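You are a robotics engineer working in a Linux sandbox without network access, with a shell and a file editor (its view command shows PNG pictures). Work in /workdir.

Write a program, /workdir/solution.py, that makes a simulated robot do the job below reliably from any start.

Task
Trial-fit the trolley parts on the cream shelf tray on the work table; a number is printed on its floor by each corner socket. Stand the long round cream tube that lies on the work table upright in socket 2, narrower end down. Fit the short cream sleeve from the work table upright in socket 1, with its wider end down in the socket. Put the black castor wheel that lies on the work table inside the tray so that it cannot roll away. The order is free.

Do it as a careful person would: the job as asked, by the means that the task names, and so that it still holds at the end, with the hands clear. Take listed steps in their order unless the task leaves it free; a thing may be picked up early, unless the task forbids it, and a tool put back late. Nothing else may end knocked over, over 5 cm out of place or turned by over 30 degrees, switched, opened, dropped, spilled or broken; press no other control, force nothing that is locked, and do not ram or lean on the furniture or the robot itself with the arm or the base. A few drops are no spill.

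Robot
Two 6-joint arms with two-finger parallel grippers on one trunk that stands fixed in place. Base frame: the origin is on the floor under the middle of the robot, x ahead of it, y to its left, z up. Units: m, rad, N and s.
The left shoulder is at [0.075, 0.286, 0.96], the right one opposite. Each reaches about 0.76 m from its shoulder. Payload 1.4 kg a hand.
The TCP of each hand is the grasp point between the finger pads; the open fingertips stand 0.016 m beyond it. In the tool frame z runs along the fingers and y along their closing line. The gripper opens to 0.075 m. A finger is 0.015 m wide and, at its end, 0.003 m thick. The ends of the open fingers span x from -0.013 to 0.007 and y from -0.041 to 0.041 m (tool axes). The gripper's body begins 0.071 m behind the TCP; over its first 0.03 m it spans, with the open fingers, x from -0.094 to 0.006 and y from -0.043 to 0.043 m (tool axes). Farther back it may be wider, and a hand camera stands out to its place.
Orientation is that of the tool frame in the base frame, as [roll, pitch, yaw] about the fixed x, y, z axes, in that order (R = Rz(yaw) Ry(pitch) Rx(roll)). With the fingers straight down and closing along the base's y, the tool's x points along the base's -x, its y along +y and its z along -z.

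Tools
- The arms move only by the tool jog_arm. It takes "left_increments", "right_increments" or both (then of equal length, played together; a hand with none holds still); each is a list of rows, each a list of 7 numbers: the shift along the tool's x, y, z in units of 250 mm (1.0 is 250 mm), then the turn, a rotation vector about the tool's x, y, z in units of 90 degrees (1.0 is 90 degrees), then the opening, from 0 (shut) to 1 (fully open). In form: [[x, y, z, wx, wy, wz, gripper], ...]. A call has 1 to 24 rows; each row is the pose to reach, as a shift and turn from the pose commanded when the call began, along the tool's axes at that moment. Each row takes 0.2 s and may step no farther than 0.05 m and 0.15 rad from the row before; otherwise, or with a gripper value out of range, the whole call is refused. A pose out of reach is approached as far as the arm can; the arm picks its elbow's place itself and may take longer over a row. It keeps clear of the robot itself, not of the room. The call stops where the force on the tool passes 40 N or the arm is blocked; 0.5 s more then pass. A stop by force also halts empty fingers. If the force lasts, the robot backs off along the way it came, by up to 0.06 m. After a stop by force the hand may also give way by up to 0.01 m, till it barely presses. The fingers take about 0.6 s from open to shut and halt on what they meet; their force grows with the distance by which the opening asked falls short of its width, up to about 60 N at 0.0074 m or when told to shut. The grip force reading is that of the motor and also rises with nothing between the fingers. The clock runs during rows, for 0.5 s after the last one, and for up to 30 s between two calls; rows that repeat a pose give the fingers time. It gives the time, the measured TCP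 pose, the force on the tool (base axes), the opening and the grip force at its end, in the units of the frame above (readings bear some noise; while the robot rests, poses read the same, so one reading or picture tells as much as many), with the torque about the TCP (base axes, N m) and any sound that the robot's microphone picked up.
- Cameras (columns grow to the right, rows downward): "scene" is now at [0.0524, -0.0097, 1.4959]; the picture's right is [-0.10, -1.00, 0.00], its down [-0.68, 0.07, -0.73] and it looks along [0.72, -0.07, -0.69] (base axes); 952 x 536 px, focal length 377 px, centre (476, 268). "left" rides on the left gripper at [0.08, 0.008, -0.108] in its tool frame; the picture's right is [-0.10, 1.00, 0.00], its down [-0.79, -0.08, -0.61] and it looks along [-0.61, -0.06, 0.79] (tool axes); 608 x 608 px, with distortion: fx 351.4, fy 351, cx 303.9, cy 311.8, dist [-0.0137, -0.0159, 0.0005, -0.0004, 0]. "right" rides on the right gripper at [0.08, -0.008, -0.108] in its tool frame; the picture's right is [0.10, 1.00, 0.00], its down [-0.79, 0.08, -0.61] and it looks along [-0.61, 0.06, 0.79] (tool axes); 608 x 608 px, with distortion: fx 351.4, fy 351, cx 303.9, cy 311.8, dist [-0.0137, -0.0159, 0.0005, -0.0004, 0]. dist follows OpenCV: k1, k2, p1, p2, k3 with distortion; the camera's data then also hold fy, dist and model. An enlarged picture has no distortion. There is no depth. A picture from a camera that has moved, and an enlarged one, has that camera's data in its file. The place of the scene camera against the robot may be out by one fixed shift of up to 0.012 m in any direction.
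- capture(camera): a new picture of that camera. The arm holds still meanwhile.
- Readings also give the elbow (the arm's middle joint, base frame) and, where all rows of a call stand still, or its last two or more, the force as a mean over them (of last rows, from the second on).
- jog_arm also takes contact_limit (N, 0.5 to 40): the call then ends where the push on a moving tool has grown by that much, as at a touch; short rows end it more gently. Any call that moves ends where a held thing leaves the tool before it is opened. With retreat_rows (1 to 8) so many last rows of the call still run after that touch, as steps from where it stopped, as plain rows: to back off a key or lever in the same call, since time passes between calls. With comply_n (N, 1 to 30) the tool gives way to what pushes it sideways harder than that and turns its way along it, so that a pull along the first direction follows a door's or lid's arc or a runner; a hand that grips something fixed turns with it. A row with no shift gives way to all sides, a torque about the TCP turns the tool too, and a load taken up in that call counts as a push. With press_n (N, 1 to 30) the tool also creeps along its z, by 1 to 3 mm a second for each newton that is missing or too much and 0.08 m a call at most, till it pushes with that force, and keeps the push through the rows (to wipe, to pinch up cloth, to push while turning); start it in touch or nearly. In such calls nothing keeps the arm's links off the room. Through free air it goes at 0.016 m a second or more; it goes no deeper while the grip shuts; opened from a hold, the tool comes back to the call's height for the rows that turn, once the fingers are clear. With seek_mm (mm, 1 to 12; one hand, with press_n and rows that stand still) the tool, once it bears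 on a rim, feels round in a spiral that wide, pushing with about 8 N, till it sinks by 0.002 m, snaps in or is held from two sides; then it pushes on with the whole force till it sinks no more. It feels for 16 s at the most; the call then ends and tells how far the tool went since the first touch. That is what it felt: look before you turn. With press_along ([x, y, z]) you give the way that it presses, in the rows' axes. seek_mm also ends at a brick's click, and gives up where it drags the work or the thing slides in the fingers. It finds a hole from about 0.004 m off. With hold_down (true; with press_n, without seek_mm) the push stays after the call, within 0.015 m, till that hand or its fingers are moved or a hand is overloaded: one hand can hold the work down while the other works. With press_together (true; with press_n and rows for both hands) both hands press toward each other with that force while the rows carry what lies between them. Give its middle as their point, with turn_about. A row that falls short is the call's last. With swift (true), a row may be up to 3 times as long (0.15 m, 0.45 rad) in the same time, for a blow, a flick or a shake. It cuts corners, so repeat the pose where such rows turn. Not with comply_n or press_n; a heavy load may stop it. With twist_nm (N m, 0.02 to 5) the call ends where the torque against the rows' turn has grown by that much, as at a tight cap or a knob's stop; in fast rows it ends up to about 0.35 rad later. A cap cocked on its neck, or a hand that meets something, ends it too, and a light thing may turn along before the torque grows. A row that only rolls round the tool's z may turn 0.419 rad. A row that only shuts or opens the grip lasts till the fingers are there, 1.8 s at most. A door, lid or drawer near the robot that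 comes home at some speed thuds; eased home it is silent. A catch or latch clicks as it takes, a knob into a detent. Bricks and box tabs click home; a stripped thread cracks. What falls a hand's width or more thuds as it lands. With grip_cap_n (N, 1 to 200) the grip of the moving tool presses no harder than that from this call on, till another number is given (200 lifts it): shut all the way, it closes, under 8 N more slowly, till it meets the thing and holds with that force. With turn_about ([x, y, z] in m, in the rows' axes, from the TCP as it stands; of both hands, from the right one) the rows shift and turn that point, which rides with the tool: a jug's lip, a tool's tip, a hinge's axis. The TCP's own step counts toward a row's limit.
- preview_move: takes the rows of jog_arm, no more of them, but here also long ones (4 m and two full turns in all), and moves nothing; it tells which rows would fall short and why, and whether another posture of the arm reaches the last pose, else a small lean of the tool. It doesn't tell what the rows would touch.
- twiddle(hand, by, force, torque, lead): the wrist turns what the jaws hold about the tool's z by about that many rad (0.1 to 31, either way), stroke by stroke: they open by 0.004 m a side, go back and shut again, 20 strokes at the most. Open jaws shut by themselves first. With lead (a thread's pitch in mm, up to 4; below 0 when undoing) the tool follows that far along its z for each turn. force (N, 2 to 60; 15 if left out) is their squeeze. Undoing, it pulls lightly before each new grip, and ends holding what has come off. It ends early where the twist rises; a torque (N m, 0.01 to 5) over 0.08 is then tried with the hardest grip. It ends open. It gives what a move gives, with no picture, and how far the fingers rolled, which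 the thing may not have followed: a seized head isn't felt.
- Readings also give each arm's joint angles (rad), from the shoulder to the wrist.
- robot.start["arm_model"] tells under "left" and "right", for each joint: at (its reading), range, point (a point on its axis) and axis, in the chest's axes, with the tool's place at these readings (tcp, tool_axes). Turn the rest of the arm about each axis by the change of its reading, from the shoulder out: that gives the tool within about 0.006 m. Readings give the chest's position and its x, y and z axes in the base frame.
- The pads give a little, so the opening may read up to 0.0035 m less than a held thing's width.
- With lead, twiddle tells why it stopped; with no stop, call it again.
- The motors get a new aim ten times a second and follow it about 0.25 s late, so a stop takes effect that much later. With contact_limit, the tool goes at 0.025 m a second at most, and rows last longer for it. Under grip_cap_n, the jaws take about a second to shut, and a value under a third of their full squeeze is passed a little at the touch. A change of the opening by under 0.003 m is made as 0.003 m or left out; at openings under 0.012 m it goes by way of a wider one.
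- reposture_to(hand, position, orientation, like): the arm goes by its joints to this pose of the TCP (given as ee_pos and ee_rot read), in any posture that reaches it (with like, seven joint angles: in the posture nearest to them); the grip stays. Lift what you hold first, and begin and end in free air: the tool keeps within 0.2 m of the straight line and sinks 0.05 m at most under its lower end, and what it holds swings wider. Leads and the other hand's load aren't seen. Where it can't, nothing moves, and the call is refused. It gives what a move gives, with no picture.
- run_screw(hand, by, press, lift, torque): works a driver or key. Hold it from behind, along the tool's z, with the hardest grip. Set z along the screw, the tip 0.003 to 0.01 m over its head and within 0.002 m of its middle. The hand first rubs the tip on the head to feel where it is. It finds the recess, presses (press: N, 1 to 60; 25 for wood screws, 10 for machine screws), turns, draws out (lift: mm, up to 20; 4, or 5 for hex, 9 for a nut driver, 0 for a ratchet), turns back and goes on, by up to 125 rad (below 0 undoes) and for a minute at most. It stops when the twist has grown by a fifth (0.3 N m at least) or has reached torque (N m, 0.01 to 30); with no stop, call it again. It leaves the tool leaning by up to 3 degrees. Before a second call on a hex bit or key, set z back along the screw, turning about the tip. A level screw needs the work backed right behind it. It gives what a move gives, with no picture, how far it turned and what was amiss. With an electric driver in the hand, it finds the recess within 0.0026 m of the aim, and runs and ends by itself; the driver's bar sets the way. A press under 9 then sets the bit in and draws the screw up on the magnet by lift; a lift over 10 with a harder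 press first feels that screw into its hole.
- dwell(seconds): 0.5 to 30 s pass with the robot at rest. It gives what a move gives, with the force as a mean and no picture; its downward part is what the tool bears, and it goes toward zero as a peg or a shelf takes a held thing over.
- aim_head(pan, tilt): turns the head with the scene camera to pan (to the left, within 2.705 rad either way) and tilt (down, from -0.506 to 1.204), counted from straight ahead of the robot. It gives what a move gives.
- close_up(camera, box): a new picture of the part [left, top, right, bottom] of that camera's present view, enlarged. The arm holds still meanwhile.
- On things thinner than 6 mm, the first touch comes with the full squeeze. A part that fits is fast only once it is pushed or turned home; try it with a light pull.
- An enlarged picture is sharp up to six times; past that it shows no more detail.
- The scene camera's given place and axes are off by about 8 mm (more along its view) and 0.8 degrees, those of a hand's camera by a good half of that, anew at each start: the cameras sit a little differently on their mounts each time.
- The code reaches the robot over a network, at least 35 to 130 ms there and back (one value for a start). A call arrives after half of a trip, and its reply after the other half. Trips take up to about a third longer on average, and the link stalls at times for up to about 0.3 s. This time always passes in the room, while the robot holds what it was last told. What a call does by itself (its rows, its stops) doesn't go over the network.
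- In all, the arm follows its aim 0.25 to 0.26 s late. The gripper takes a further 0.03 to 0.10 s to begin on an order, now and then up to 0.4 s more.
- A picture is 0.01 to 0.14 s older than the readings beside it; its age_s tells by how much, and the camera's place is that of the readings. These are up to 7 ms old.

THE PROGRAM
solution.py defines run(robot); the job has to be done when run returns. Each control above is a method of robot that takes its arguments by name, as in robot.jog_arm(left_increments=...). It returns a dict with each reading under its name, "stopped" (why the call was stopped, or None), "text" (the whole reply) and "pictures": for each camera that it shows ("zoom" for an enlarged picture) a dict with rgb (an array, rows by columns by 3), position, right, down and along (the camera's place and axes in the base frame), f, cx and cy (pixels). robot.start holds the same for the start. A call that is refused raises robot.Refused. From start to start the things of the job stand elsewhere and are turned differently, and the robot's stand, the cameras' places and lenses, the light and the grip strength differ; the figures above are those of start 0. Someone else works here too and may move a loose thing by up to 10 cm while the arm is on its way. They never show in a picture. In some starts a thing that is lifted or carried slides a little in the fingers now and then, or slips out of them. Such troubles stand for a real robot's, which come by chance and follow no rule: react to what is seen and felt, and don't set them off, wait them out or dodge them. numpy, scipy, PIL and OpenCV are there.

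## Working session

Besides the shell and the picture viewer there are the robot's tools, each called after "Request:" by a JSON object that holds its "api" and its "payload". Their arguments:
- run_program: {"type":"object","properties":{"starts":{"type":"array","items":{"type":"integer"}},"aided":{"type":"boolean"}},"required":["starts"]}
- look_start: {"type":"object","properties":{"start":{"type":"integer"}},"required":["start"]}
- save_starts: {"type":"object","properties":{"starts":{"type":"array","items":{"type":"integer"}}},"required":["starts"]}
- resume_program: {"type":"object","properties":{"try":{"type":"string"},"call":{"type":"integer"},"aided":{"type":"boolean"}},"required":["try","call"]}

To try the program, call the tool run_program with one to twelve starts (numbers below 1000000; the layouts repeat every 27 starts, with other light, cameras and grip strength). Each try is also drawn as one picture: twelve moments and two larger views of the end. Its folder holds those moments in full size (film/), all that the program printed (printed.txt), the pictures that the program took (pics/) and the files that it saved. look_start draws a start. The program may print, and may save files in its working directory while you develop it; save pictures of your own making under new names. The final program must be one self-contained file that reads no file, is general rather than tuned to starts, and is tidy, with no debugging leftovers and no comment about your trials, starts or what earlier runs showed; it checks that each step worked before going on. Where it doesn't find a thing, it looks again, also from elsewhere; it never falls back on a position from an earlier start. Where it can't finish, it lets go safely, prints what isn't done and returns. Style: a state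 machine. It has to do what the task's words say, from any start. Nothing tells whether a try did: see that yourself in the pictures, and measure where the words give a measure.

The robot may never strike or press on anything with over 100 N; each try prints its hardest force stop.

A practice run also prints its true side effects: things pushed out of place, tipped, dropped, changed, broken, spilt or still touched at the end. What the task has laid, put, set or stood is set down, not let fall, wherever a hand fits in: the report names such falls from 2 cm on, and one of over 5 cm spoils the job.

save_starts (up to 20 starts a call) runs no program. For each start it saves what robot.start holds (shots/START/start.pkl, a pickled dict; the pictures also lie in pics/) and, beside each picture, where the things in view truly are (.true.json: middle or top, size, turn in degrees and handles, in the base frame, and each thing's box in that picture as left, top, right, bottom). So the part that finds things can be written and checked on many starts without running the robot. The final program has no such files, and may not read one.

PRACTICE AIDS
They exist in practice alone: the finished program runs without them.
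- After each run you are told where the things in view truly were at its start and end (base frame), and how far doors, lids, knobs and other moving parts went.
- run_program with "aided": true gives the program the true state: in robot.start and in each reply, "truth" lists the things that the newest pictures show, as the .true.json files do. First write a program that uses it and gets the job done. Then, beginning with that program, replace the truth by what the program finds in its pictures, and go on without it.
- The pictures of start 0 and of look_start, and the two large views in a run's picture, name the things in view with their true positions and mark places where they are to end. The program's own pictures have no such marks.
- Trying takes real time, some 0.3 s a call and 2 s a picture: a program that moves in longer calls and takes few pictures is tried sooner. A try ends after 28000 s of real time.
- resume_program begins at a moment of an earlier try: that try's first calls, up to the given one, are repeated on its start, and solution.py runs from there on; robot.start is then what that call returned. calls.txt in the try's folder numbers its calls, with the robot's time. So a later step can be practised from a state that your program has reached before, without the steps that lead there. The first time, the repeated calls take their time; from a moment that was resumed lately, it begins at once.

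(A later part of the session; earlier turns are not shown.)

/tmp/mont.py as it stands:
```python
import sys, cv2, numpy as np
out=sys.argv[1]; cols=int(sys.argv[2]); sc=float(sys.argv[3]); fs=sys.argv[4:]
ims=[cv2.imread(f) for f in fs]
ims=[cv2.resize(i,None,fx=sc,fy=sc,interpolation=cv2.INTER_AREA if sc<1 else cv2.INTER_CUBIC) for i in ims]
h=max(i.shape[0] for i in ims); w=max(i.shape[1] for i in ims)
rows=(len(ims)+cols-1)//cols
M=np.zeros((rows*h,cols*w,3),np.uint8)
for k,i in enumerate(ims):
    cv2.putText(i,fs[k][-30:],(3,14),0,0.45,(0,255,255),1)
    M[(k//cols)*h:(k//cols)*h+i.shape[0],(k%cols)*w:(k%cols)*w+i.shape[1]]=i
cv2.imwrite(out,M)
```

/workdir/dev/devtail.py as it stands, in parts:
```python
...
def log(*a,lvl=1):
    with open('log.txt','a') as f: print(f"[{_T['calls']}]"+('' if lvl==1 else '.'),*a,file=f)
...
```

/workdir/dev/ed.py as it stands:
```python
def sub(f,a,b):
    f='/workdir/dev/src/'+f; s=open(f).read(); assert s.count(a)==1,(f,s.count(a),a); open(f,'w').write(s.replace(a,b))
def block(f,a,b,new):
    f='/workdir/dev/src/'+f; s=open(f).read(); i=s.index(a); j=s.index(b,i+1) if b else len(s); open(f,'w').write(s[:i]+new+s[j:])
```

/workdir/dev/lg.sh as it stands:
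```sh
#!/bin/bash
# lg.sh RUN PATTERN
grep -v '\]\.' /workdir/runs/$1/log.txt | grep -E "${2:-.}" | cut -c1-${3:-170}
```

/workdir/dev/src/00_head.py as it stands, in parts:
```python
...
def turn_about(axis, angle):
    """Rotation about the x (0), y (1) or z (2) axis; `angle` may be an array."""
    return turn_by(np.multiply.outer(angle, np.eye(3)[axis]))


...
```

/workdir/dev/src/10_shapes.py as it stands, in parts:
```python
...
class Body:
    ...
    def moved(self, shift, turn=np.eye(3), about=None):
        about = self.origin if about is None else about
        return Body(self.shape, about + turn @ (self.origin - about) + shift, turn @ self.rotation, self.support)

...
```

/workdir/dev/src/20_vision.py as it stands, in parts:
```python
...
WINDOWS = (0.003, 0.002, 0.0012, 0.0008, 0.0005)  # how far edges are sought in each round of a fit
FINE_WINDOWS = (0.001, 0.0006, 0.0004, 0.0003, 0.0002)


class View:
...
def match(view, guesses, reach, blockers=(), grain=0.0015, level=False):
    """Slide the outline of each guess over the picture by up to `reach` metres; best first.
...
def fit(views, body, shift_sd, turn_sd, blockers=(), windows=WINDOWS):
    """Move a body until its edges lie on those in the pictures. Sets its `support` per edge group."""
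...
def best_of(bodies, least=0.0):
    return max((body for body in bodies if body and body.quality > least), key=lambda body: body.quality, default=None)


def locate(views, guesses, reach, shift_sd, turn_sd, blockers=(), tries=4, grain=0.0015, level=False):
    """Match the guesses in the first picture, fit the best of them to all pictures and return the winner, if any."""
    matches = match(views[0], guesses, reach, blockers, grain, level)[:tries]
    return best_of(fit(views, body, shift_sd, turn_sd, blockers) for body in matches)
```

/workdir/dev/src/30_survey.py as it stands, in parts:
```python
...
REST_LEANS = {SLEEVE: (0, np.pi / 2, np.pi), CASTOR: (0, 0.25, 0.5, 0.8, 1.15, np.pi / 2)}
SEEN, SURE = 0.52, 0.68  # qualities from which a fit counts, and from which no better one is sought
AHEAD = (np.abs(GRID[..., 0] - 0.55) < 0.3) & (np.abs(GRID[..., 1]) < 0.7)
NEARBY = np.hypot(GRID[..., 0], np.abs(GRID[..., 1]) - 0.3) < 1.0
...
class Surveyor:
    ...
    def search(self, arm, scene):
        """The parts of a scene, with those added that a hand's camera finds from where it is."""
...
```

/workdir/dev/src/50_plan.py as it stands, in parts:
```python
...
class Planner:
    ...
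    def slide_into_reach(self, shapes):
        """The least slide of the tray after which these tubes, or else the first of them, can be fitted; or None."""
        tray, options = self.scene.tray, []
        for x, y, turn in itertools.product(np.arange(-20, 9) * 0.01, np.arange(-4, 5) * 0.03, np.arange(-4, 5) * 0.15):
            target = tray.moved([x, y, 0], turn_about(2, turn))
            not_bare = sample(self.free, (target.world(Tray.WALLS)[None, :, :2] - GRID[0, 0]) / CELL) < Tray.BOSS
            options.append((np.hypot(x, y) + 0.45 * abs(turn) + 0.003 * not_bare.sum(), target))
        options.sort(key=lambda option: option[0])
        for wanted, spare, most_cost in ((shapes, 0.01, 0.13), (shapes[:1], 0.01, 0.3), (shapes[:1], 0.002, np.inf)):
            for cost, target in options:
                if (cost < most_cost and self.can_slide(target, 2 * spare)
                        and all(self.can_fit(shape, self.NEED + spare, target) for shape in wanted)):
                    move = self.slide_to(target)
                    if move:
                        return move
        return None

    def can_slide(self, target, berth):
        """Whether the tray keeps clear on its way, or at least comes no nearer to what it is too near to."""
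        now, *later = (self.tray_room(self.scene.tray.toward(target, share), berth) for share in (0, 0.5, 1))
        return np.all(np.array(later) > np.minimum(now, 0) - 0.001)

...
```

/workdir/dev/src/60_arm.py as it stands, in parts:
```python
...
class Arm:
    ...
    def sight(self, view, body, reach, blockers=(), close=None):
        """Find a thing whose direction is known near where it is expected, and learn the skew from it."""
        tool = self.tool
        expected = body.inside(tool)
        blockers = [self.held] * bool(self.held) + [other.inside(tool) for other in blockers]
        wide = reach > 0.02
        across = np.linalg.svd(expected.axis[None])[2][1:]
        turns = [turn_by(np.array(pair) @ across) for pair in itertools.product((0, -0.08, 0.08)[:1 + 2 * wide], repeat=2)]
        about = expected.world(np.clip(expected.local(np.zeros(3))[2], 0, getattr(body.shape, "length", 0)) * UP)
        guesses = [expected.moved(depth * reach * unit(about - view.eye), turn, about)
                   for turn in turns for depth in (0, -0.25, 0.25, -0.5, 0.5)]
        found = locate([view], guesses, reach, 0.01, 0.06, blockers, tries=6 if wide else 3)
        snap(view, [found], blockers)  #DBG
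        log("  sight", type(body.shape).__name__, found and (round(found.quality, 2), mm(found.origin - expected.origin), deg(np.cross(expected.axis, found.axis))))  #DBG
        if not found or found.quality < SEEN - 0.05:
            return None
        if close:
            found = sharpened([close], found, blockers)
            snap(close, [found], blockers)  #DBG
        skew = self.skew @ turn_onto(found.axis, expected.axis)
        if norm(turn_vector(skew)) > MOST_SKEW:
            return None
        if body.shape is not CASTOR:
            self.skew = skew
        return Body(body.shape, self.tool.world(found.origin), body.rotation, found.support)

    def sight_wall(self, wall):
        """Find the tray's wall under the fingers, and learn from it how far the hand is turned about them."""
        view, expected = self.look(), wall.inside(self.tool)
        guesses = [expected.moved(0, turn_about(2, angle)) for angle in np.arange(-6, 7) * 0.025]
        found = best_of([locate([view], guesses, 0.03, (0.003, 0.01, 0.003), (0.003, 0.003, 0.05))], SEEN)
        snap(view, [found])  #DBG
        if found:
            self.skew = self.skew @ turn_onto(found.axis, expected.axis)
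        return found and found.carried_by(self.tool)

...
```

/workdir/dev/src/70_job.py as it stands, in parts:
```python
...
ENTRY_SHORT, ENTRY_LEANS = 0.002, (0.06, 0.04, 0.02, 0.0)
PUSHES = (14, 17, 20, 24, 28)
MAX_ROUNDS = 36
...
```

```bash
cd /workdir; sed -n '/^\[100\] == PICK/,/== RELEASE/p' runs/023_start24/log.txt | grep -E 'miss rtz|Tray|entered|spots' | cut -c1-150; cd runs/023_start24/snap; ls 119* 134* 232*; python /tmp/mont.py /tmp/m.png 3 0.55 $(ls -tr 119_* | tail -2) $(ls -tr 232_* | tail -1)
```

```text
[110]   spots [(130, -2), (121, 22), (86, 46), (126, -4), (131, 19), (122, 43)]
[116]   sight Tray (0.8, [-17.3, -11.3, 4.4], [1.1, -3.4, -1.4])
[116]   miss rtz [-33.6, 13.7, 37.5] [2.5, 2.7, -0.0] skew [0.9, 2.1, -1.2] [6.2, 0.2, 1.7]
[119]   sight Tray (0.54, [-1.1, -1.5, -1.9], [0.0, 0.4, -0.1])
[119]   miss rtz [-4.4, 4.0, 0.3] [0.6, 1.8, -0.0] skew [0.9, 2.2, -1.1] [7.2, 0.0, -0.5]
[122]   sight Tray (0.69, [-0.3, -0.2, -0.4], [0.0, 0.1, -0.0])
[122]   miss rtz [-2.2, 0.0, 5.6] [0.2, -0.3, 0.0] skew [0.8, 2.2, -1.0] [7.7, -1.8, -0.2]
[123]   entered rtz [2.9, 0.1, -0.9] (-0.5, 1, [0.742, 0.201, 0.785]) [2.6, 1.3, 1.1]
[124]   entered rtz [7.6, -1.0, -1.2] (-0.5, 2, [0.742, 0.201, 0.785]) [1.1, -0.3, 2.2]
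[128]   sight Tray (0.67, [-0.1, 0.8, 0.3], [-0.1, 0.3, 0.1])
[128]   miss rtz [-6.3, -1.7, 6.0] [-0.2, 1.2, 0.0] skew [0.9, 1.9, -1.1] [7.4, -1.1, -0.1]
[131]   sight Tray (0.68, [0.0, 0.1, -0.2], [0.1, -0.3, -0.1])
[131]   miss rtz [-1.2, -1.3, 9.1] [0.0, 0.2, -0.0] skew [0.8, 2.3, -0.9] [7.6, -0.9, 0.2]
[134]   sight Tray (0.56, [-0.3, 0.7, 0.1], [0.1, 0.5, -0.1])
[134]   miss rtz [-4.8, -1.6, 0.1] [1.2, 0.1, -0.0] skew [-0.1, 1.2, 0.2] [10.5, -1.6, -0.5]
[137]   sight Tray (0.79, [0.9, 2.3, 0.9], [-0.8, -1.0, 1.1])
[137]   miss rtz [0.9, -2.7, 25.0] [-0.9, -0.6, 0.0] skew [0.7, 2.3, -0.9] [4.8, -1.0, 1.0]
[140]   sight Tray (0.74, [0.5, 0.5, 0.5], [-0.1, -0.1, 0.1])
[140]   miss rtz [-1.5, -2.1, 10.3] [-0.6, 0.2, 0.0] skew [0.7, 2.3, -0.9] [-1.4, -0.3, 0.7]
[143]   sight Tray (0.67, [-0.7, 0.2, -0.2], [-0.2, 0.3, 0.2])
[143]   miss rtz [-3.0, -1.4, 2.8] [-0.3, 0.6, 0.0] skew [0.8, 2.0, -1.1] [7.3, -2.1, -0.4]
[146]   sight Tray (0.66, [0.4, -0.2, -0.7], [-0.1, -0.0, 0.1])
[146]   miss rtz [-3.5, 1.9, 4.7] [0.3, -0.2, 0.0] skew [0.7, 1.8, -1.0] [-0.7, -1.7, -0.4]
[149]   sight Tray (0.78, [0.0, -1.2, 1.0], [0.0, -0.4, -0.1])
[149]   miss rtz [1.8, 2.6, 27.2] [0.1, -1.0, 0.0] skew [0.7, 2.2, -0.9] [-1.0, -0.3, 0.2]
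[150]   entered rtz [-1.0, 0.6, -16.4] (15.5, 1, [0.742, 0.202, 0.785]) [-8.5, 0.9, 1.3]
119_3.jpg
119_4.jpg
119_5.jpg
134_5.jpg
134_6.jpg
134_7.jpg
232_5.jpg
232_6.jpg
```

View /tmp/m.png

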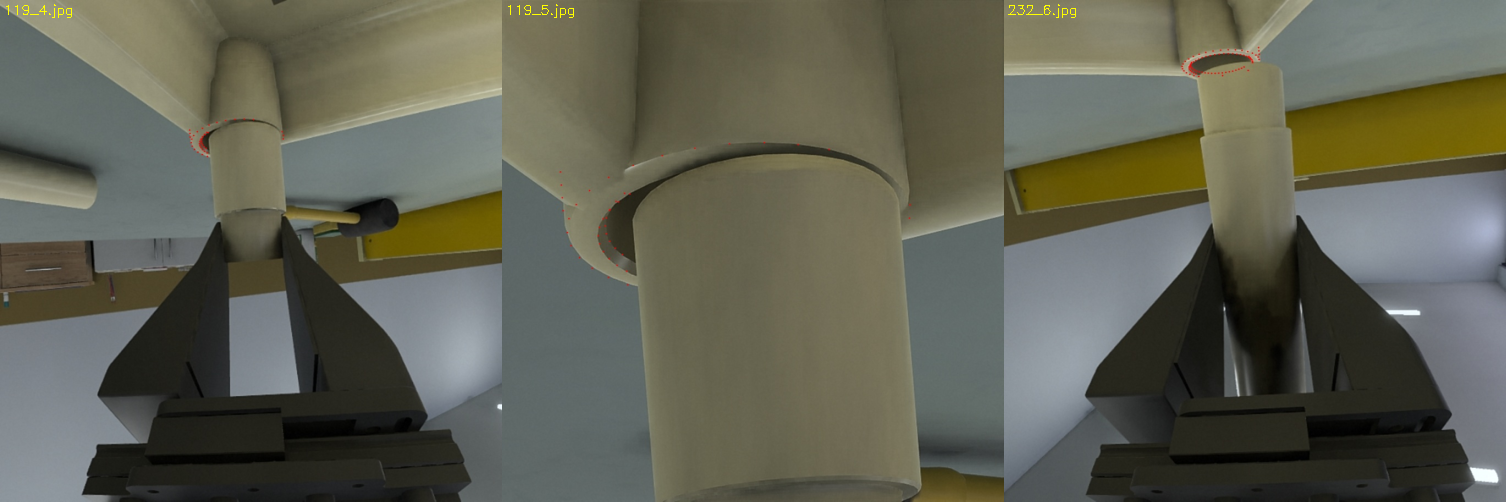

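```bash
cd /workdir; awk -F'[][]' '$2>=110 && $2<=151' runs/023_start24/log.txt | grep -E 'jog|miss rtz|hold|SHORT|lower' | cut -c1-150
```

```text
[110]   hold [11.5, 18.4] [-4.2, 1.3, 29.1]
[111].    jog 24 [157.6, 47.9, 26.6] miss [-2.2, 2.5, 3.3] [-3.4, -5.2, -1.3]
[112].    jog 24 [207.2, -72.2, 10.4] miss [-1.9, 4.4, 3.3] [1.3, 3.4, 0.8]
[113].    jog 24 [158.0, -214.6, -4.0] miss [-1.4, 5.8, 2.6] [-6.4, -0.2, 0.3]
[114].    jog 11 [27.4, -120.6, -5.0] miss [-1.5, 6.7, 1.6] [-7.9, 2.0, -1.1]
[115].    jog 3 [1.5, -6.7, -19.6] miss [1.7, -0.9, 3.9] [6.2, 0.2, 1.7]
[116]   miss rtz [-33.6, 13.7, 37.5] [2.5, 2.7, -0.0] skew [0.9, 2.1, -1.2] [6.2, 0.2, 1.7]
[117].    jog 9 [26.9, -16.2, -19.7] miss [-1.4, 2.5, -15.5] [7.2, 0.0, -0.5]
[119]   miss rtz [-4.4, 4.0, 0.3] [0.6, 1.8, -0.0] skew [0.9, 2.2, -1.1] [7.2, 0.0, -0.5]
[120].    jog 9 [0.2, -3.8, 8.6] miss [-0.1, -0.1, -3.0] [7.7, -1.8, -0.2]
[122]   miss rtz [-2.2, 0.0, 5.6] [0.2, -0.3, 0.0] skew [0.8, 2.2, -1.0] [7.7, -1.8, -0.2]
[122]   hold [22.3, 18.7] [-4.2, 1.3, 29.3]
[123].    jog 13 [0.5, 0.1, -23.5] miss [3.5, -0.6, 16.9] [2.6, 1.3, 1.1]
[124].    jog 4 [0.0, 0.0, -8.0] miss [3.4, -1.5, 7.6] [1.1, -0.3, 2.2]
[124].    lower [15.1, 0.4, 7.6]
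[125].    jog 4 [0.0, 0.0, 30.0] miss [-2.8, 1.0, -10.2] [-8.5, 0.8, -1.0]
[126].    jog 8 [-4.1, 1.1, -0.3] miss [-2.7, -0.5, -12.2] [7.4, -1.1, -0.1]
[128]   miss rtz [-6.3, -1.7, 6.0] [-0.2, 1.2, 0.0] skew [0.9, 1.9, -1.1] [7.4, -1.1, -0.1]
[129].    jog 8 [3.5, 0.9, 2.9] miss [0.1, -0.9, 0.2] [7.6, -0.9, 0.2]
[131]   miss rtz [-1.2, -1.3, 9.1] [0.0, 0.2, -0.0] skew [0.8, 2.3, -0.9] [7.6, -0.9, 0.2]
[132].    jog 8 [-0.7, 1.4, -0.1] miss [-1.7, -0.5, -8.0] [10.5, -1.6, -0.5]
[134]   miss rtz [-4.8, -1.6, 0.1] [1.2, 0.1, -0.0] skew [-0.1, 1.2, 0.2] [10.5, -1.6, -0.5]
[135].    jog 9 [2.8, 2.2, 8.8] miss [1.7, -1.6, 14.5] [4.8, -1.0, 1.0]
[137]   miss rtz [0.9, -2.7, 25.0] [-0.9, -0.6, 0.0] skew [0.7, 2.3, -0.9] [4.8, -1.0, 1.0]
[138].    jog 7 [-1.9, 2.3, -15.9] miss [-0.3, -0.9, 1.0] [-1.4, -0.3, 0.7]
[140]   miss rtz [-1.5, -2.1, 10.3] [-0.6, 0.2, 0.0] skew [0.7, 2.3, -0.9] [-1.4, -0.3, 0.7]
[141].    jog 8 [-0.4, 1.6, -1.3] miss [-0.3, -1.0, -5.6] [7.3, -2.1, -0.4]
[143]   miss rtz [-3.0, -1.4, 2.8] [-0.3, 0.6, 0.0] skew [0.8, 2.0, -1.1] [7.3, -2.1, -0.4]
[144].    jog 9 [0.7, 0.9, 6.1] miss [-1.4, 1.7, -4.6] [-0.7, -1.7, -0.4]
[146]   miss rtz [-3.5, 1.9, 4.7] [0.3, -0.2, 0.0] skew [0.7, 1.8, -1.0] [-0.7, -1.7, -0.4]
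[147].    jog 9 [1.4, -1.8, 4.4] miss [3.3, 0.5, 17.5] [-1.0, -0.3, 0.2]
[149]   miss rtz [1.8, 2.6, 27.2] [0.1, -1.0, 0.0] skew [0.7, 2.2, -0.9] [-1.0, -0.3, 0.2]
[149]   hold [22.6, 18.6] [-4.1, 1.1, 29.2]
[150].    jog 12 [-3.2, -1.9, -45.1] miss [0.8, 0.6, 1.6] [-8.5, 0.9, 1.3]
[151].    jog 2 [1.2, -0.9, -1.6] miss [0.1, 0.1, 1.6] [-9.2, 0.8, 1.5]
```

```bash
cd /workdir; cat > dev/st.py <<'EOF'
import glob,re,sys
for f in sorted(sum((glob.glob(f'/workdir/runs/{p}_*/log.txt') for p in sys.argv[1:]),[])):
    L=open(f).read().split('\n'); out=[]; cur=None
    for l in L:
        m=re.search(r'move (\w+ \w+) PICK (\w+) \[([^\]]*)\]',l)
        if m: sh=m.group(1)[:2]+m.group(2)[0].upper()+str(round(float(m.group(3).split()[2])*57.3))
        if '== CARRY' in l: cur=dict(sh=sh,n=[],z=[],slack=None,push=[]); out.append(cur)
        if cur is None: continue
        if '== LINE_UP' in l: cur['n'].append(0)
        m=re.search(r'miss rtz \[([-\d.]+), ([-\d.]+), ([-\d.]+)\]',l)
        if m and cur['n']: cur['n'][-1]+=1; cur['z'].append(round(float(m.group(3))))
        m=re.search(r'hold \[([-\d.]+)',l)
        if m: cur['slack']=float(m.group(1))
        m=re.search(r'depth (None|\(([\d.]+), \[[-\d.]+, [-\d.]+, ([-\d.]+)\]\)).*true (None|\(([-\d.]+))',l)
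        if m: cur['push'].append(f'{m.group(3)}/{m.group(5)}')
    for c in out: print(f.split('/')[-2],c['sh'],'slack',c['slack'],'lineups',c['n'],'z',c['z'],'depth',' '.join(c['push'][1:]))
EOF
python dev/st.py 021 022 023
```

```text
Traceback (most recent call last):
  File "/workdir/dev/st.py", line 7, in <module>
    if '== CARRY' in l: cur=dict(sh=sh,n=[],z=[],slack=None,push=[]); out.append(cur)
                                    ^^
NameError: name 'sh' is not defined
```

```bash
cd /workdir; sed -i "s/out=\[\]; cur=None/out=[]; cur=None; sh='?'/" dev/st.py; python dev/st.py 021 022 023
```

```text
021_start13 ? slack 28.2 lineups [5, 5] z [20, 5, 12, 1, 10, 14, 21, 10, 9, 3] depth 20.1/20.5
021_start2 ? slack 33.5 lineups [2] z [17, 8] depth 20.5/20.5
021_start2 ? slack 62.9 lineups [6] z [20, 7, 8, 8, 10, 8] depth None/20.0
021_start24 ? slack 46.8 lineups [4] z [21, 16, 9, 9] depth 18.8/18.5 20.5/20.5
021_start24 ? slack 53.4 lineups [6] z [19, 6, 11, 8, 10, 10] depth None/19.0 None/20.0
021_start9 ? slack 11.4 lineups [3] z [16, 11, 9] depth 20.5/20.5
021_start9 ? slack 37.6 lineups [3] z [16, 10, 5] depth 18.9/19.0 18.4/20.0 18.4/20.0 20.8/20.0
022_start10 shL54 slack 23.8 lineups [8] z [18, 12, 3, 8, 12, 9, 3, 14] depth 19.9/19.5
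022_start10 loR70 slack 75.0 lineups [5] z [18, 7, 11, 8, 10] depth 18.4/18.0 21.0/20.0
022_start13 shR54 slack 16.2 lineups [7, 3] z [37, 9, 7, 6, 7, 13, 4, 16, 16, 13] depth 20.6/20.5
022_start13 loL70 slack 85.9 lineups [2] z [20, 6] depth 20.0/19.0
022_start16 shR54 slack 22.3 lineups [3] z [17, 11, 7] depth 19.7/19.5
022_start16 loL70 slack 61.8 lineups [3] z [16, 10, 5] depth 20.3/20.0
022_start18 shR54 slack 53.2 lineups [2] z [17, 4] depth 20.7/20.5
022_start18 loL70 slack 23.9 lineups [5] z [15, 10, 1, 10, 7] depth 20.8/20.0
023_start10 shL54 slack 14.7 lineups [2] z [20, 3] depth 19.8/19.5
023_start10 loR70 slack 98.0 lineups [5] z [16, 10, 10, 8, 10] depth 20.9/19.0
023_start24 shL54 slack 22.6 lineups [2, 8] z [0, 6, 6, 9, 0, 25, 10, 3, 5, 27] depth 19.9/19.5
023_start24 loL70 slack 45.1 lineups [3] z [23, 8, 8] depth 18.2/18.0 None/20.0
023_start7 shR54 slack 22.0 lineups [2] z [6, 15] depth 20.1/19.5
023_start7 loL70 slack 67.3 lineups [6] z [25, 11, 9, 10, 7, 10] depth 20.7/20.0
```

```bash
cd /workdir/dev; cat > /tmp/e4.py <<'EOF'
import sys; sys.path.insert(0,'/workdir/dev')
from ed import sub, block
block('20_vision.py','def locate(',None,'''def locate(views, guesses, reach, shift_sd, turn_sd, blockers=(), tries=4, grain=0.0015, level=False):
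    """Match the guesses in the first picture and fit them to all: the likeliest `tries`, then on until one is sure."""
    best = None
    for count, body in enumerate(match(views[0], guesses, reach, blockers, grain, level), 1):
        best = best_of([best, fit(views, body, shift_sd, turn_sd, blockers)])
        if count >= tries and best and best.quality > SURE:
            break
    return best


''')
sub('30_survey.py','''SEEN, SURE = 0.52, 0.68  # qualities from which a fit counts, and from which no better one is sought
''','')
sub('20_vision.py','''FINE_WINDOWS = (0.001, 0.0006, 0.0004, 0.0003, 0.0002)
''','''FINE_WINDOWS = (0.001, 0.0006, 0.0004, 0.0003, 0.0002)
SEEN, SURE = 0.52, 0.68  # qualities from which a fit counts, and from which no better one is sought
''')
sub('60_arm.py','''        guesses = [expected.moved(0, turn_about(2, angle)) for angle in np.arange(-6, 7) * 0.025]
        found = best_of([locate([view], guesses, 0.03, (0.003, 0.01, 0.003), (0.003, 0.003, 0.05))], SEEN)''','''        guesses = [expected.moved([0, aside, 0], turn_about(2, angle))
                   for aside in np.arange(-4, 5) * 0.008 for angle in np.arange(-5, 6) * 0.03]
        found = best_of([locate([view], guesses, 0.005, (0.003, 0.01, 0.003), (0.003, 0.003, 0.05))], SURE)''')
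sub('60_arm.py','''tries=6 if wide else 3)''','''tries=12 if wide else 3)''')
sub('50_plan.py','''        for wanted, spare, most_cost in ((shapes, 0.01, 0.13), (shapes[:1], 0.01, 0.3), (shapes[:1], 0.002, np.inf)):
            for cost, target in options:
                if (cost < most_cost and self.can_slide(target, 2 * spare)
''','''        for wanted, spare, most_cost in ((shapes, 0.018, 0.15), (shapes[:1], 0.018, 0.2), (shapes[:1], 0.01, 0.3),
                                         (shapes[:1], 0.002, np.inf)):
            for cost, target in options:
                if (cost < most_cost and self.can_slide(target, min(2 * spare, 0.02))
''')
sub('70_job.py','PUSHES = (14, 17, 20, 24, 28)','PUSHES = (22, 25, 28, 30)')
EOF
python /tmp/e4.py; ./build.sh; (python t4.py 24 10 9 17 21 2 8 12 > /tmp/a.txt 2>&1 &  python t4.py 7 13 16 18 19 26 14 0 1 > /tmp/b.txt 2>&1; wait); cat /tmp/a.txt /tmp/b.txt
```

```text
1861 ../solution.py
24 ca:R0/45>[.43 .21]0T(66,37,78) TRAY[-.04  .  ]-26L[.32 .45] sh:L47/35>[.29 .63]0(54,34,35) sh:L47/54(44,72,64) lo:R80/132>[ .39 -.14]60(69,31,69) lo:L64/66(88,56,56) BACKL[.34 .52] 5s
10 ca:R0/15>[ .5  -.17]0T(47,44,55) TRAY[-.06  .  ]0R[ .41 -.01] sh:L47/45(69,56,63) lo:R64/70(49,71,82) BACKR[ .35 -.01] 0s
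9 ca:R0/30>[ .6 -.1]0T(46,54,65) TRAY[. .]17L[.54 .3 ] sh:L47/54(72,53,57) lo:R64/70(51,47,80) 1s
17 ca:R0/15>[ .5  -.21]0T(46,43,53) TRAY[-.05  .03]0L[.41 .03] sh:L47/54(72,53,66) lo:R150/120>[ .29 -.45]-90(41,21,46) lo:R64/70(38,73,86) BACKL[.36 .06] 1s
21 ca:R0/15>[ .53 -.21]0T(47,43,57) TRAY[-.05  .  ]0R[ .41 -.07] sh:L47/45(58,65,63) lo:R64/70(49,66,82) BACKR[ .36 -.07] 0s
2 ca:R0/30>[ .6 -.1]0T(46,55,65) sh:L47/45(60,62,73) TRAY[-.07  .  ]0L[.51 .08] lo:R64/70(51,41,69) BACKL[.44 .08] 0s
8 ca:R0/45>[ .6  -.03]0T(48,70,74) sh:L47/45(61,59,69) TRAY[-.08  .  ]0L[.51 .11] lo:R64/70(51,41,69) BACKL[.43 .11] 0s
12 ca:R0/30>[.53 .04]0T(51,54,70) sh:L47/35(67,62,61) lo:R64/70(56,43,70) 0s
7 ca:R0/15>[ .43 -.03]0T(47,50,62) TRAY[-.1  . ]0L[.45 .18] sh:R47/54(79,23,62) lo:R150/120>[.25 .11]0T(48,62,85) lo:L64/70(64,39,67) BACKL[.35 .18] 2s
13 ca:R0/0>[ .43 -.03]0T(53,48,74) TRAY[-.1  -.03]0R[ .46 -.14] sh:L47/35>[.46 .07]0T(49,21,58) sh:R47/54(80,40,62) lo:R150/120>[.25 .04]15T(61,43,74) lo:L64/70(68,38,67) BACKR[ .36 -.17] 2s
16 ca:R0/30>[.39 .14]0T(55,41,72) TRAY[-.07 -.06]0L[.41 .03] sh:L47/35>[.5  .18]0T(45,18,54) sh:R47/54(73,18,66) lo:L80/120>[.29 .42]90(74,62,52) lo:L64/66(38,58,71) BACKL[ .34 -.03] 3s
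18 ca:R0/15>[.39 .  ]0T(49,43,62) TRAY[-.06  .06]0L[.46 .21] sh:L47/35>[.5  .14]0T(62,20,57) sh:R47/54(71,21,64) lo:R64/70>[ .29 -.17]-60(51,23,54) lo:L80/132>[.29 .42]90(77,74,61) lo:L64/70(36,55,68) BACKL[.4  .27] 4s
19 ca:R0/0>[.39 .  ]0T(53,49,75) TRAY[-.07  .  ]0R[ .43 -.13] sh:L47/35>[.5  .11]0T(50,19,57) sh:R47/54(71,27,63) lo:R150/120>[.25 .14]-15T(61,62,91) lo:L64/70(62,43,66) BACKR[ .36 -.13] 3s
26 ca:R0/15>[.36 .07]0T(51,40,69) TRAY[-.06 -.03]9R[ .38 -.05] sh:L47/35>[.46 .11]0T(68,51,58) sh:R47/54(73,30,64) lo:R150/120>[.25 .14]-15T(64,54,91) lo:L64/70(62,43,65) BACKR[ .35 -.1 ] 3s
14 ca:R0/15>[ .39 -.1 ]0(60,30,56) ca:L0/30>[.6  .14]0T(68,24,62) sh:L47/45(50,24,52) lo:R150/120>[ .46 -.17]-75(66,18,68) lo:R64/66(65,62,73) 2s
0 ca:R0/30>[ .56 -.1 ]0T(56,29,61) sh:L47/45(57,29,60) lo:R150/120>[ .46 -.31]-90(66,33,59) lo:R64/66(58,79,80) 1s
1 ca:R0/30>[.5 . ]0T(50,35,64) sh:L47/35(60,32,60) lo:R150/120>[ .39 -.21]-75(61,20,64) lo:R64/66(54,61,71) 1s
```

Request:
{"api": "run_program", "payload": {"starts": [14,46,80,71,35,27,57,63], "aided": true}}

```text
start 14: the program ran to its end; ended at 355 s after 228 calls; force stops 0; side effects: none; picture: runs/024_start14/film.png
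truly, at the start (base frame, m): trolley post middle [0.602, -0.271, 0.777], turned -124.0 degrees; shelf tray socket number 2 top [0.502, -0.033, 0.785], turned -95.0 degrees; castor middle [0.446, -0.285, 0.768], turned 140.0 degrees; shelf tray top [0.765, 0.11, 0.771], turned -95.0 degrees; short sleeve middle [0.61, 0.434, 0.787], turned -46.0 degrees; castor wheel middle [0.423, -0.302, 0.799], turned to 57.9 degrees (shut 0.0, open 360.0); castor wheel middle [0.413, -0.309, 0.778], turned to 58.6 degrees (shut 0.0, open 360.0); castor swivel middle [0.424, -0.3, 0.784], turned to -8.3 degrees (shut 0.0, open 360.0)
truly, at the end (base frame, m): trolley post middle [0.505, -0.031, 0.955], turned 29.0 degrees; shelf tray socket number 2 top [0.505, -0.031, 0.785], turned -96.0 degrees; castor middle [0.653, 0.052, 0.792], turned 131.0 degrees; shelf tray top [0.77, 0.108, 0.771], turned -96.0 degrees; short sleeve middle [0.538, 0.297, 0.811], turned -62.0 degrees; shelf tray socket number 1 top [0.538, 0.297, 0.785], turned -96.0 degrees
truly, parts that move: castor wheel turns from 0 (shut) to 360 (open) degrees: 57.9 at the start, 57.9 to 58.6 on the way, 58 at the end; castor swivel turns from 0 (shut) to 360 (open) degrees: -8.3 at the start, -8.3 to -7.9 on the way, -8 at the end; castor wheel turns from 0 (shut) to 360 (open) degrees: 58.6 at the start, 58 to 58.6 on the way, 58 at the end; castor wheel turns from 0 (shut) to 360 (open) degrees: 58.6 at the start, 58 to 58.6 on the way, 58 at the end; castor wheel turns from 0 (shut) to 360 (open) degrees: 58.6 at the start, 58 to 58.6 on the way, 58 at the end; castor wheel turns from 0 (shut) to 360 (open) degrees: 58.6 at the start, 58 to 58.6 on the way, 58 at the end; castor wheel turns from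 0 (shut) to 360 (open) degrees: 58.6 at the start, 58 to 58.6 on the way, 58 at the end; castor wheel turns from 0 (shut) to 360 (open) degrees: 58.6 at the start, 58 to 58.6 on the way, 58 at the end
pick: the hand doesn't get to the long tube
All three parts are in place.

start 46: the program ran to its end; ended at 618 s after 386 calls; force stops 0; side effects: none; picture: runs/024_start46/film.png
truly, at the start (base frame, m): trolley post middle [0.402, -0.321, 0.777], turned -124.0 degrees; castor middle [0.246, -0.335, 0.768], turned 140.0 degrees; shelf tray top [0.534, 0.042, 0.771], turned 88.0 degrees; short sleeve middle [0.467, 0.313, 0.787], turned -90.0 degrees; shelf tray socket number 1 top [0.78, -0.13, 0.785], turned 88.0 degrees; castor wheel middle [0.223, -0.352, 0.799], turned to 57.9 degrees (shut 0.0, open 360.0); castor swivel middle [0.224, -0.35, 0.784], turned to -8.3 degrees (shut 0.0, open 360.0); castor wheel middle [0.213, -0.359, 0.778], turned to 58.6 degrees (shut 0.0, open 360.0); shelf tray middle [0.534, 0.042, 0.783], turned 88.0 degrees
truly, at the end (base frame, m): trolley post middle [0.773, 0.216, 0.955], turned -24.0 degrees; shelf tray socket number 2 top [0.773, 0.216, 0.785], turned 91.0 degrees; castor middle [0.423, -0.016, 0.792], turned 90.0 degrees; shelf tray top [0.525, 0.047, 0.771], turned 91.0 degrees; short sleeve middle [0.778, -0.114, 0.811], turned -172.0 degrees; shelf tray socket number 1 top [0.778, -0.114, 0.785], turned 91.0 degrees
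truly, parts that move: castor wheel turns from 0 (shut) to 360 (open) degrees: 57.9 at the start, 57.9 to 58.6 on the way, 57.9 at the end; castor swivel turns from 0 (shut) to 360 (open) degrees: -8.3 at the start, -8.4 to -8.3 on the way, -8.4 at the end; castor wheel turns from 0 (shut) to 360 (open) degrees: 58.7 at the start, 57.9 to 58.7 on the way, 57.9 at the end; castor wheel turns from 0 (shut) to 360 (open) degrees: 58.7 at the start, 57.9 to 58.7 on the way, 57.9 at the end; castor wheel turns from 0 (shut) to 360 (open) degrees: 58.7 at the start, 57.9 to 58.7 on the way, 57.9 at the end; castor wheel turns from 0 (shut) to 360 (open) degrees: 58.7 at the start, 57.9 to 58.7 on the way, 57.9 at the end; castor wheel turns from 0 (shut) to 360 (open) degrees: 58.7 at the start, 57.9 to 58.7 on the way, 57.9 at the end; castor wheel turns from 0 (shut) to 360 (open) degrees: 58.7 at the start, 57.9 to 58.7 on the way, 57.9 at the end
pick: the long tube isn't where it was seen
All three parts are in place.

start 80: the program ran to its end; ended at 1253 s after 739 calls; force stops 0; side effects: none; picture: runs/024_start80/film.png
truly, at the start (base frame, m): trolley post middle [0.452, -0.271, 0.777], turned -124.0 degrees; castor middle [0.296, -0.285, 0.768], turned 140.0 degrees; shelf tray top [0.518, 0.098, 0.771], turned 78.0 degrees; short sleeve middle [0.243, 0.399, 0.787], turned 135.0 degrees; shelf tray socket number 1 top [0.728, -0.116, 0.785], turned 78.0 degrees; castor wheel middle [0.273, -0.302, 0.799], turned to 57.9 degrees (shut 0.0, open 360.0); castor swivel middle [0.274, -0.3, 0.784], turned to -8.3 degrees (shut 0.0, open 360.0); castor wheel middle [0.263, -0.309, 0.778], turned to 58.6 degrees (shut 0.0, open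 360.0); shelf tray middle [0.518, 0.098, 0.783], turned 78.0 degrees
truly, at the end (base frame, m): trolley post middle [0.793, 0.204, 0.955], turned 46.0 degrees; shelf tray socket number 2 top [0.793, 0.204, 0.785], turned 77.0 degrees; castor middle [0.397, 0.089, 0.792], turned 142.0 degrees; shelf tray top [0.513, 0.098, 0.771], turned 77.0 degrees; short sleeve middle [0.722, -0.118, 0.811], turned -66.0 degrees; shelf tray socket number 1 top [0.722, -0.118, 0.785], turned 77.0 degrees
truly, parts that move: castor wheel turns from 0 (shut) to 360 (open) degrees: 57.9 at the start, 57.9 to 58.6 on the way, 58.6 at the end; castor swivel turns from 0 (shut) to 360 (open) degrees: -8.3 at the start, -8.3 to -8.2 on the way, -8.2 at the end; castor wheel turns from 0 (shut) to 360 (open) degrees: 62.1 at the start, 58 to 62.1 on the way, 58 at the end; castor wheel turns from 0 (shut) to 360 (open) degrees: 62 at the start, 58 to 62 on the way, 58 at the end; castor wheel turns from 0 (shut) to 360 (open) degrees: 62 at the start, 58 to 62 on the way, 58 at the end; castor wheel turns from 0 (shut) to 360 (open) degrees: 62 at the start, 58 to 62 on the way, 58 at the end; castor wheel turns from 0 (shut) to 360 (open) degrees: 62 at the start, 58 to 62 on the way, 58 at the end; castor wheel turns from 0 (shut) to 360 (open) degrees: 62 at the start, 58 to 62 on the way, 58 at the end
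pick: the long tube isn't where it was seen
pick: the long tube isn't where it was seen
pick: the long tube isn't where it was seen
pick: the long tube isn't where it was seen
pick: the long tube isn't where it was seen
pick: the hand doesn't get to the long tube
pick: the long tube isn't where it was seen
pick: the long tube isn't where it was seen
pick: the long tube isn't where it was seen
pick: the long tube isn't where it was seen
pick: the long tube isn't where it was seen
pick: the hand doesn't get to the long tube
line_up: the long tube doesn't sit right in the fingers
All three parts are in place.

start 71: the program ran to its end; ended at 463 s after 296 calls; force stops 0; side effects: none; picture: runs/024_start71/film.png
truly, at the start (base frame, m): trolley post middle [0.452, -0.571, 0.777], turned -124.0 degrees; shelf tray socket number 2 top [0.431, 0.175, 0.785], turned 175.0 degrees; castor middle [0.296, -0.585, 0.768], turned 140.0 degrees; shelf tray top [0.574, -0.088, 0.771], turned 175.0 degrees; short sleeve middle [0.313, 0.173, 0.787], turned -44.0 degrees; shelf tray middle [0.574, -0.088, 0.783], turned 175.0 degrees; castor wheel middle [0.273, -0.602, 0.799], turned to 57.9 degrees (shut 0.0, open 360.0)
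truly, at the end (base frame, m): trolley post middle [0.428, 0.176, 0.955], turned 68.0 degrees; shelf tray socket number 2 top [0.428, 0.176, 0.785], turned 175.0 degrees; shelf tray top [0.572, -0.086, 0.771], turned 175.0 degrees; short sleeve middle [0.757, 0.15, 0.811], turned -9.0 degrees; shelf tray socket number 1 top [0.757, 0.15, 0.785], turned 175.0 degrees
truly, parts that move: castor wheel turns from 0 (shut) to 360 (open) degrees: 57.9 at the start, 57.9 to 57.9 on the way, 57.9 at the end; castor wheel turns from 0 (shut) to 360 (open) degrees: 57.9 at the start, 57.9 to 58.6 on the way, 57.9 at the end; castor swivel turns from 0 (shut) to 360 (open) degrees: -8.3 at the start, -8.3 to -8.2 on the way, -8.2 at the end; castor wheel turns from 0 (shut) to 360 (open) degrees: 57.8 at the start, 57.8 to 57.9 on the way, 57.9 at the end; castor wheel turns from 0 (shut) to 360 (open) degrees: 53.2 at the start, 53.2 to 57.9 on the way, 57.9 at the end; castor wheel turns from 0 (shut) to 360 (open) degrees: 53.2 at the start, 53.2 to 57.9 on the way, 57.9 at the end; castor wheel turns from 0 (shut) to 360 (open) degrees: 53.2 at the start, 53.2 to 57.9 on the way, 57.9 at the end; castor wheel turns from 0 (shut) to 360 (open) degrees: 53.2 at the start, 53.2 to 57.9 on the way, 57.9 at the end
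All three parts are in place.

start 35: the program ran to its end; ended at 468 s after 289 calls; force stops 0; side effects: none; picture: runs/024_start35/film.png
truly, at the start (base frame, m): trolley post middle [0.452, -0.371, 0.777], turned -124.0 degrees; shelf tray socket number 2 top [0.824, -0.171, 0.785], turned -5.0 degrees; castor middle [0.296, -0.385, 0.768], turned 140.0 degrees; shelf tray top [0.681, 0.092, 0.771], turned -5.0 degrees; short sleeve middle [0.398, 0.243, 0.787], turned -77.0 degrees; shelf tray socket number 1 top [0.496, -0.143, 0.785], turned -5.0 degrees; castor wheel middle [0.273, -0.402, 0.799], turned to 57.9 degrees (shut 0.0, open 360.0); castor swivel middle [0.274, -0.4, 0.784], turned to -8.3 degrees (shut 0.0, open 360.0); castor wheel middle [0.263, -0.409, 0.778], turned to 58.6 degrees (shut 0.0, open 360.0)
truly, at the end (base frame, m): trolley post middle [0.83, -0.183, 0.955], turned 87.0 degrees; shelf tray socket number 2 top [0.83, -0.183, 0.785], turned -6.0 degrees; castor middle [0.661, -0.043, 0.792], turned 110.0 degrees; shelf tray top [0.693, 0.083, 0.771], turned -6.0 degrees; short sleeve middle [0.502, -0.148, 0.811], turned -82.0 degrees; shelf tray socket number 1 top [0.502, -0.148, 0.785], turned -6.0 degrees
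truly, parts that move: castor wheel turns from 0 (shut) to 360 (open) degrees: 57.9 at the start, 57.9 to 58.7 on the way, 58.7 at the end; castor swivel turns from 0 (shut) to 360 (open) degrees: -8.3 at the start, -8.3 to -8.3 on the way, -8.3 at the end; castor wheel turns from 0 (shut) to 360 (open) degrees: 58 at the start, 58 to 58.2 on the way, 58.2 at the end; castor wheel turns from 0 (shut) to 360 (open) degrees: 58 at the start, 58 to 58.2 on the way, 58.2 at the end; castor wheel turns from 0 (shut) to 360 (open) degrees: 58 at the start, 58 to 58.2 on the way, 58.2 at the end; castor wheel turns from 0 (shut) to 360 (open) degrees: 58 at the start, 58 to 58.2 on the way, 58.2 at the end; castor wheel turns from 0 (shut) to 360 (open) degrees: 58 at the start, 58 to 58.2 on the way, 58.2 at the end; castor wheel turns from 0 (shut) to 360 (open) degrees: 58 at the start, 58 to 58.2 on the way, 58.2 at the end
All three parts are in place.

start 27: the program ran to its end; ended at 171 s after 116 calls; force stops 0; side effects: none; picture: runs/024_start27/film.png
truly, at the start (base frame, m): trolley post middle [0.652, -0.371, 0.777], turned -124.0 degrees; shelf tray socket number 2 top [0.468, -0.212, 0.785], turned -90.0 degrees; castor middle [0.496, -0.385, 0.768], turned 140.0 degrees; shelf tray top [0.718, -0.047, 0.771], turned -90.0 degrees; short sleeve middle [0.629, 0.238, 0.787], turned 75.0 degrees; shelf tray socket number 1 top [0.468, 0.118, 0.785], turned -90.0 degrees; castor wheel middle [0.473, -0.402, 0.799], turned to 57.9 degrees (shut 0.0, open 360.0); castor wheel middle [0.463, -0.409, 0.778], turned to 58.6 degrees (shut 0.0, open 360.0); castor swivel middle [0.474, -0.4, 0.784], turned to -8.3 degrees (shut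 0.0, open 360.0)
truly, at the end (base frame, m): trolley post middle [0.728, -0.438, 0.778], turned 41.0 degrees; shelf tray socket number 2 top [0.468, -0.212, 0.785], turned -90.0 degrees; castor middle [0.615, -0.095, 0.792], turned 128.0 degrees; shelf tray top [0.718, -0.047, 0.771], turned -90.0 degrees; short sleeve middle [0.468, 0.118, 0.811], turned 45.0 degrees; shelf tray socket number 1 top [0.468, 0.118, 0.785], turned -90.0 degrees
truly, parts that move: castor wheel turns from 0 (shut) to 360 (open) degrees: 57.9 at the start, 57.9 to 58.6 on the way, 57.9 at the end; castor swivel turns from 0 (shut) to 360 (open) degrees: -8.3 at the start, -8.3 to -8.3 on the way, -8.3 at the end; castor wheel turns from 0 (shut) to 360 (open) degrees: 60.2 at the start, 58.2 to 60.2 on the way, 58.2 at the end; castor wheel turns from 0 (shut) to 360 (open) degrees: 60.3 at the start, 58.2 to 60.3 on the way, 58.2 at the end; castor wheel turns from 0 (shut) to 360 (open) degrees: 60.3 at the start, 58.2 to 60.3 on the way, 58.2 at the end; castor wheel turns from 0 (shut) to 360 (open) degrees: 60.3 at the start, 58.2 to 60.3 on the way, 58.2 at the end; castor wheel turns from 0 (shut) to 360 (open) degrees: 60.3 at the start, 58.2 to 60.3 on the way, 58.2 at the end; castor wheel turns from 0 (shut) to 360 (open) degrees: 60.3 at the start, 58.2 to 60.3 on the way, 58.2 at the end
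Not done: long tube.

start 57: the program ran to its end; ended at 357 s after 223 calls; force stops 0; side effects: none; picture: runs/024_start57/film.png
truly, at the start (base frame, m): trolley post middle [0.502, -0.421, 0.777], turned -124.0 degrees; shelf tray socket number 2 top [0.491, -0.171, 0.785], turned -92.0 degrees; castor middle [0.346, -0.435, 0.768], turned 140.0 degrees; shelf tray top [0.746, -0.014, 0.771], turned -92.0 degrees; short sleeve middle [0.31, 0.202, 0.787], turned 149.0 degrees; castor wheel middle [0.323, -0.452, 0.799], turned to 57.9 degrees (shut 0.0, open 360.0); castor wheel middle [0.312, -0.459, 0.778], turned to 58.6 degrees (shut 0.0, open 360.0); castor swivel middle [0.324, -0.45, 0.784], turned to -8.3 degrees (shut 0.0, open 360.0)
truly, at the end (base frame, m): trolley post middle [0.493, -0.171, 0.955], turned -14.0 degrees; shelf tray socket number 2 top [0.493, -0.171, 0.785], turned -92.0 degrees; castor middle [0.617, -0.048, 0.792], turned 144.0 degrees; shelf tray top [0.748, -0.014, 0.771], turned -92.0 degrees; short sleeve middle [0.503, 0.159, 0.811], turned -169.0 degrees; shelf tray socket number 1 top [0.503, 0.159, 0.785], turned -92.0 degrees
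truly, parts that move: castor wheel turns from 0 (shut) to 360 (open) degrees: 57.9 at the start, 57.9 to 58.6 on the way, 58 at the end; castor swivel turns from 0 (shut) to 360 (open) degrees: -8.3 at the start, -8.3 to -8 on the way, -8 at the end; castor wheel turns from 0 (shut) to 360 (open) degrees: 57.7 at the start, 57.7 to 58 on the way, 58 at the end; castor wheel turns from 0 (shut) to 360 (open) degrees: 57.7 at the start, 57.7 to 58 on the way, 58 at the end; castor wheel turns from 0 (shut) to 360 (open) degrees: 57.7 at the start, 57.7 to 58 on the way, 58 at the end; castor wheel turns from 0 (shut) to 360 (open) degrees: 57.7 at the start, 57.7 to 58 on the way, 58 at the end; castor wheel turns from 0 (shut) to 360 (open) degrees: 57.7 at the start, 57.7 to 58 on the way, 58 at the end; castor wheel turns from 0 (shut) to 360 (open) degrees: 57.7 at the start, 57.7 to 58 on the way, 58 at the end
pick: the short sleeve isn't where it was seen
All three parts are in place.

start 63: the program ran to its end; ended at 321 s after 185 calls; force stops 0; side effects: none; picture: runs/024_start63/film.png
truly, at the start (base frame, m): trolley post middle [0.452, -0.371, 0.777], turned -124.0 degrees; shelf tray socket number 2 top [0.471, 0.283, 0.785], turned -174.0 degrees; castor middle [0.296, -0.385, 0.768], turned 140.0 degrees; shelf tray top [0.662, 0.053, 0.771], turned -174.0 degrees; short sleeve middle [0.36, 0.191, 0.787], turned -5.0 degrees; castor wheel middle [0.273, -0.402, 0.799], turned to 57.9 degrees (shut 0.0, open 360.0); castor swivel middle [0.274, -0.4, 0.784], turned to -8.3 degrees (shut 0.0, open 360.0); castor wheel middle [0.263, -0.409, 0.778], turned to 58.6 degrees (shut 0.0, open 360.0)
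truly, at the end (base frame, m): trolley post middle [0.421, 0.215, 0.955], turned 51.0 degrees; shelf tray socket number 2 top [0.421, 0.215, 0.785], turned -159.0 degrees; castor middle [0.691, -0.102, 0.792], turned 144.0 degrees; shelf tray top [0.665, 0.041, 0.771], turned -159.0 degrees; short sleeve middle [0.729, 0.334, 0.811], turned -53.0 degrees; shelf tray socket number 1 top [0.729, 0.334, 0.785], turned -159.0 degrees
truly, parts that move: castor wheel turns from 0 (shut) to 360 (open) degrees: 57.9 at the start, 57.9 to 58.6 on the way, 57.9 at the end; castor swivel turns from 0 (shut) to 360 (open) degrees: -8.3 at the start, -8.3 to -7.9 on the way, -7.9 at the end; castor wheel turns from 0 (shut) to 360 (open) degrees: 59.8 at the start, 58.1 to 59.8 on the way, 58.1 at the end; castor wheel turns from 0 (shut) to 360 (open) degrees: 59.3 at the start, 58.1 to 59.3 on the way, 58.1 at the end; castor wheel turns from 0 (shut) to 360 (open) degrees: 59.3 at the start, 58.1 to 59.3 on the way, 58.1 at the end; castor wheel turns from 0 (shut) to 360 (open) degrees: 59.3 at the start, 58.1 to 59.3 on the way, 58.1 at the end; castor wheel turns from 0 (shut) to 360 (open) degrees: 59.3 at the start, 58.1 to 59.3 on the way, 58.1 at the end; castor wheel turns from 0 (shut) to 360 (open) degrees: 59.3 at the start, 58.1 to 59.3 on the way, 58.1 at the end
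Not done: short sleeve.
```

```bash
cd /workdir; python dev/st.py 024; for r in runs/024_*; do echo "--- $r"; dev/lg.sh $(basename $r) 'NOT|TROUBLE|SEARCH|SHORT|TEXT|wall' 150; done
```

```text
024_start14 shL45 slack 127.5 lineups [2] z [19, 10] depth 20.3/20.5
024_start14 loR66 slack 92.7 lineups [3] z [19, 10, 8] depth 19.8/20.0
024_start27 shL45 slack 108.2 lineups [6] z [16, 8, 10, 9, 9, 9] depth 20.3/20.5
024_start35 shL45 slack 60.7 lineups [5, 5] z [16, 11, 10, 7, 3, 7, 17, 10, 14, 9] depth 20.2/20.5
024_start35 loR70 slack 40.4 lineups [4] z [16, 11, 12, 7] depth 20.9/20.0
024_start46 shR54 slack 46.5 lineups [4] z [20, 10, 2, 5] depth 20.9/20.5
024_start46 loL70 slack 59.2 lineups [3] z [19, 8, 8] depth 21.2/20.0
024_start57 shL35 slack 136.4 lineups [2] z [19, 10] depth 20.6/20.5
024_start57 loR66 slack 70.7 lineups [4] z [20, 8, 9, 8] depth 21.1/20.0
024_start63 shL54 slack 37.6 lineups [2] z [18, 9] depth 20.6/20.5
024_start63 loR70 slack 114.2 lineups [3] z [18, 8, 8] depth 21.1/20.0
024_start71 shL54 slack 31.2 lineups [6, 6, 2] z [17, 8, 10, 9, 0, 7, 20, 17, 12, 6, 1, 8, 21, 17] depth 20.5/20.5
024_start71 loR70 slack 105.8 lineups [4] z [19, 8, 10, 8] depth 18.7/20.0 18.7/20.0
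024_start80 shR54 slack 26.2 lineups [4, 5] z [1, 6, 10, 12, 19, 0, 22, -2, 14] depth 20.6/20.5
024_start80 loL70 slack 60.6 lineups [2] z [17, 9] depth 
024_start80 loL70 slack 50.9 lineups [3] z [17, 10, 7] depth None/20.0 None/20.0
--- runs/024_start14
[122] TROUBLE the hand doesn't get to the long tube
--- runs/024_start27
--- runs/024_start35
[136]   wall (0.97, [5.1, -0.6, 1.0]) skew [-0.9, -0.0, -3.0]
[259]   wall (0.98, [5.1, -0.6, 0.2]) skew [-0.9, -0.0, -3.0]
[263] SHORT , approached as far as the arm can: row 1 (row 1: the arm can't take that pose from this posture; short by 0.0 m and 0.087 rad)
--- runs/024_start46
[63]   wall (0.95, [-0.4, 1.3, -0.9]) skew [-0.0, 0.0, 1.9]
[252] TROUBLE the long tube isn't where it was seen
[367]   wall (0.94, [-0.6, 0.6, -0.9]) skew [0.0, -0.0, 1.9]
--- runs/024_start57
[60] TROUBLE the short sleeve isn't where it was seen
--- runs/024_start63
[61]   wall (0.85, [2.1, -4.4, 1.2]) skew [-1.5, -0.1, -4.8]
--- runs/024_start71
[61]   wall (0.98, [-6.4, 3.2, 2.6]) skew [-0.0, 0.0, -1.4]
[277]   wall (0.98, [-6.3, 2.1, 1.7]) skew [-0.0, 0.0, -1.4]
--- runs/024_start80
[137] SHORT , approached as far as the arm can: row 3 (row 3: the arm is stretched; short by 0.01 m and 0.0 rad)
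[177]   wall (0.97, [-0.1, 2.4, -0.0]) skew [0.0, -0.0, 0.2]
[207] TROUBLE the long tube isn't where it was seen
[235] TROUBLE the long tube isn't where it was seen
[265] TROUBLE the long tube isn't where it was seen
[292] TROUBLE the long tube isn't where it was seen
[321] TROUBLE the long tube isn't where it was seen
[357] TROUBLE the hand doesn't get to the long tube
[387] TROUBLE the long tube isn't where it was seen
[416] TROUBLE the long tube isn't where it was seen
[443] TROUBLE the long tube isn't where it was seen
[472] TROUBLE the long tube isn't where it was seen
[502] TROUBLE the long tube isn't where it was seen
[539] TROUBLE the hand doesn't get to the long tube
[626] TROUBLE the long tube doesn't sit right in the fingers
[684] TEXT t: 1178.1
[688] SHORT , approached as far as the arm can: row 1 (row 1: the arm can't take that pose from this posture; short by 0.0 m and 0.07 rad)
[720]   wall (0.97, [0.9, 5.2, -0.0]) skew [-0.0, -0.0, 0.1]
```

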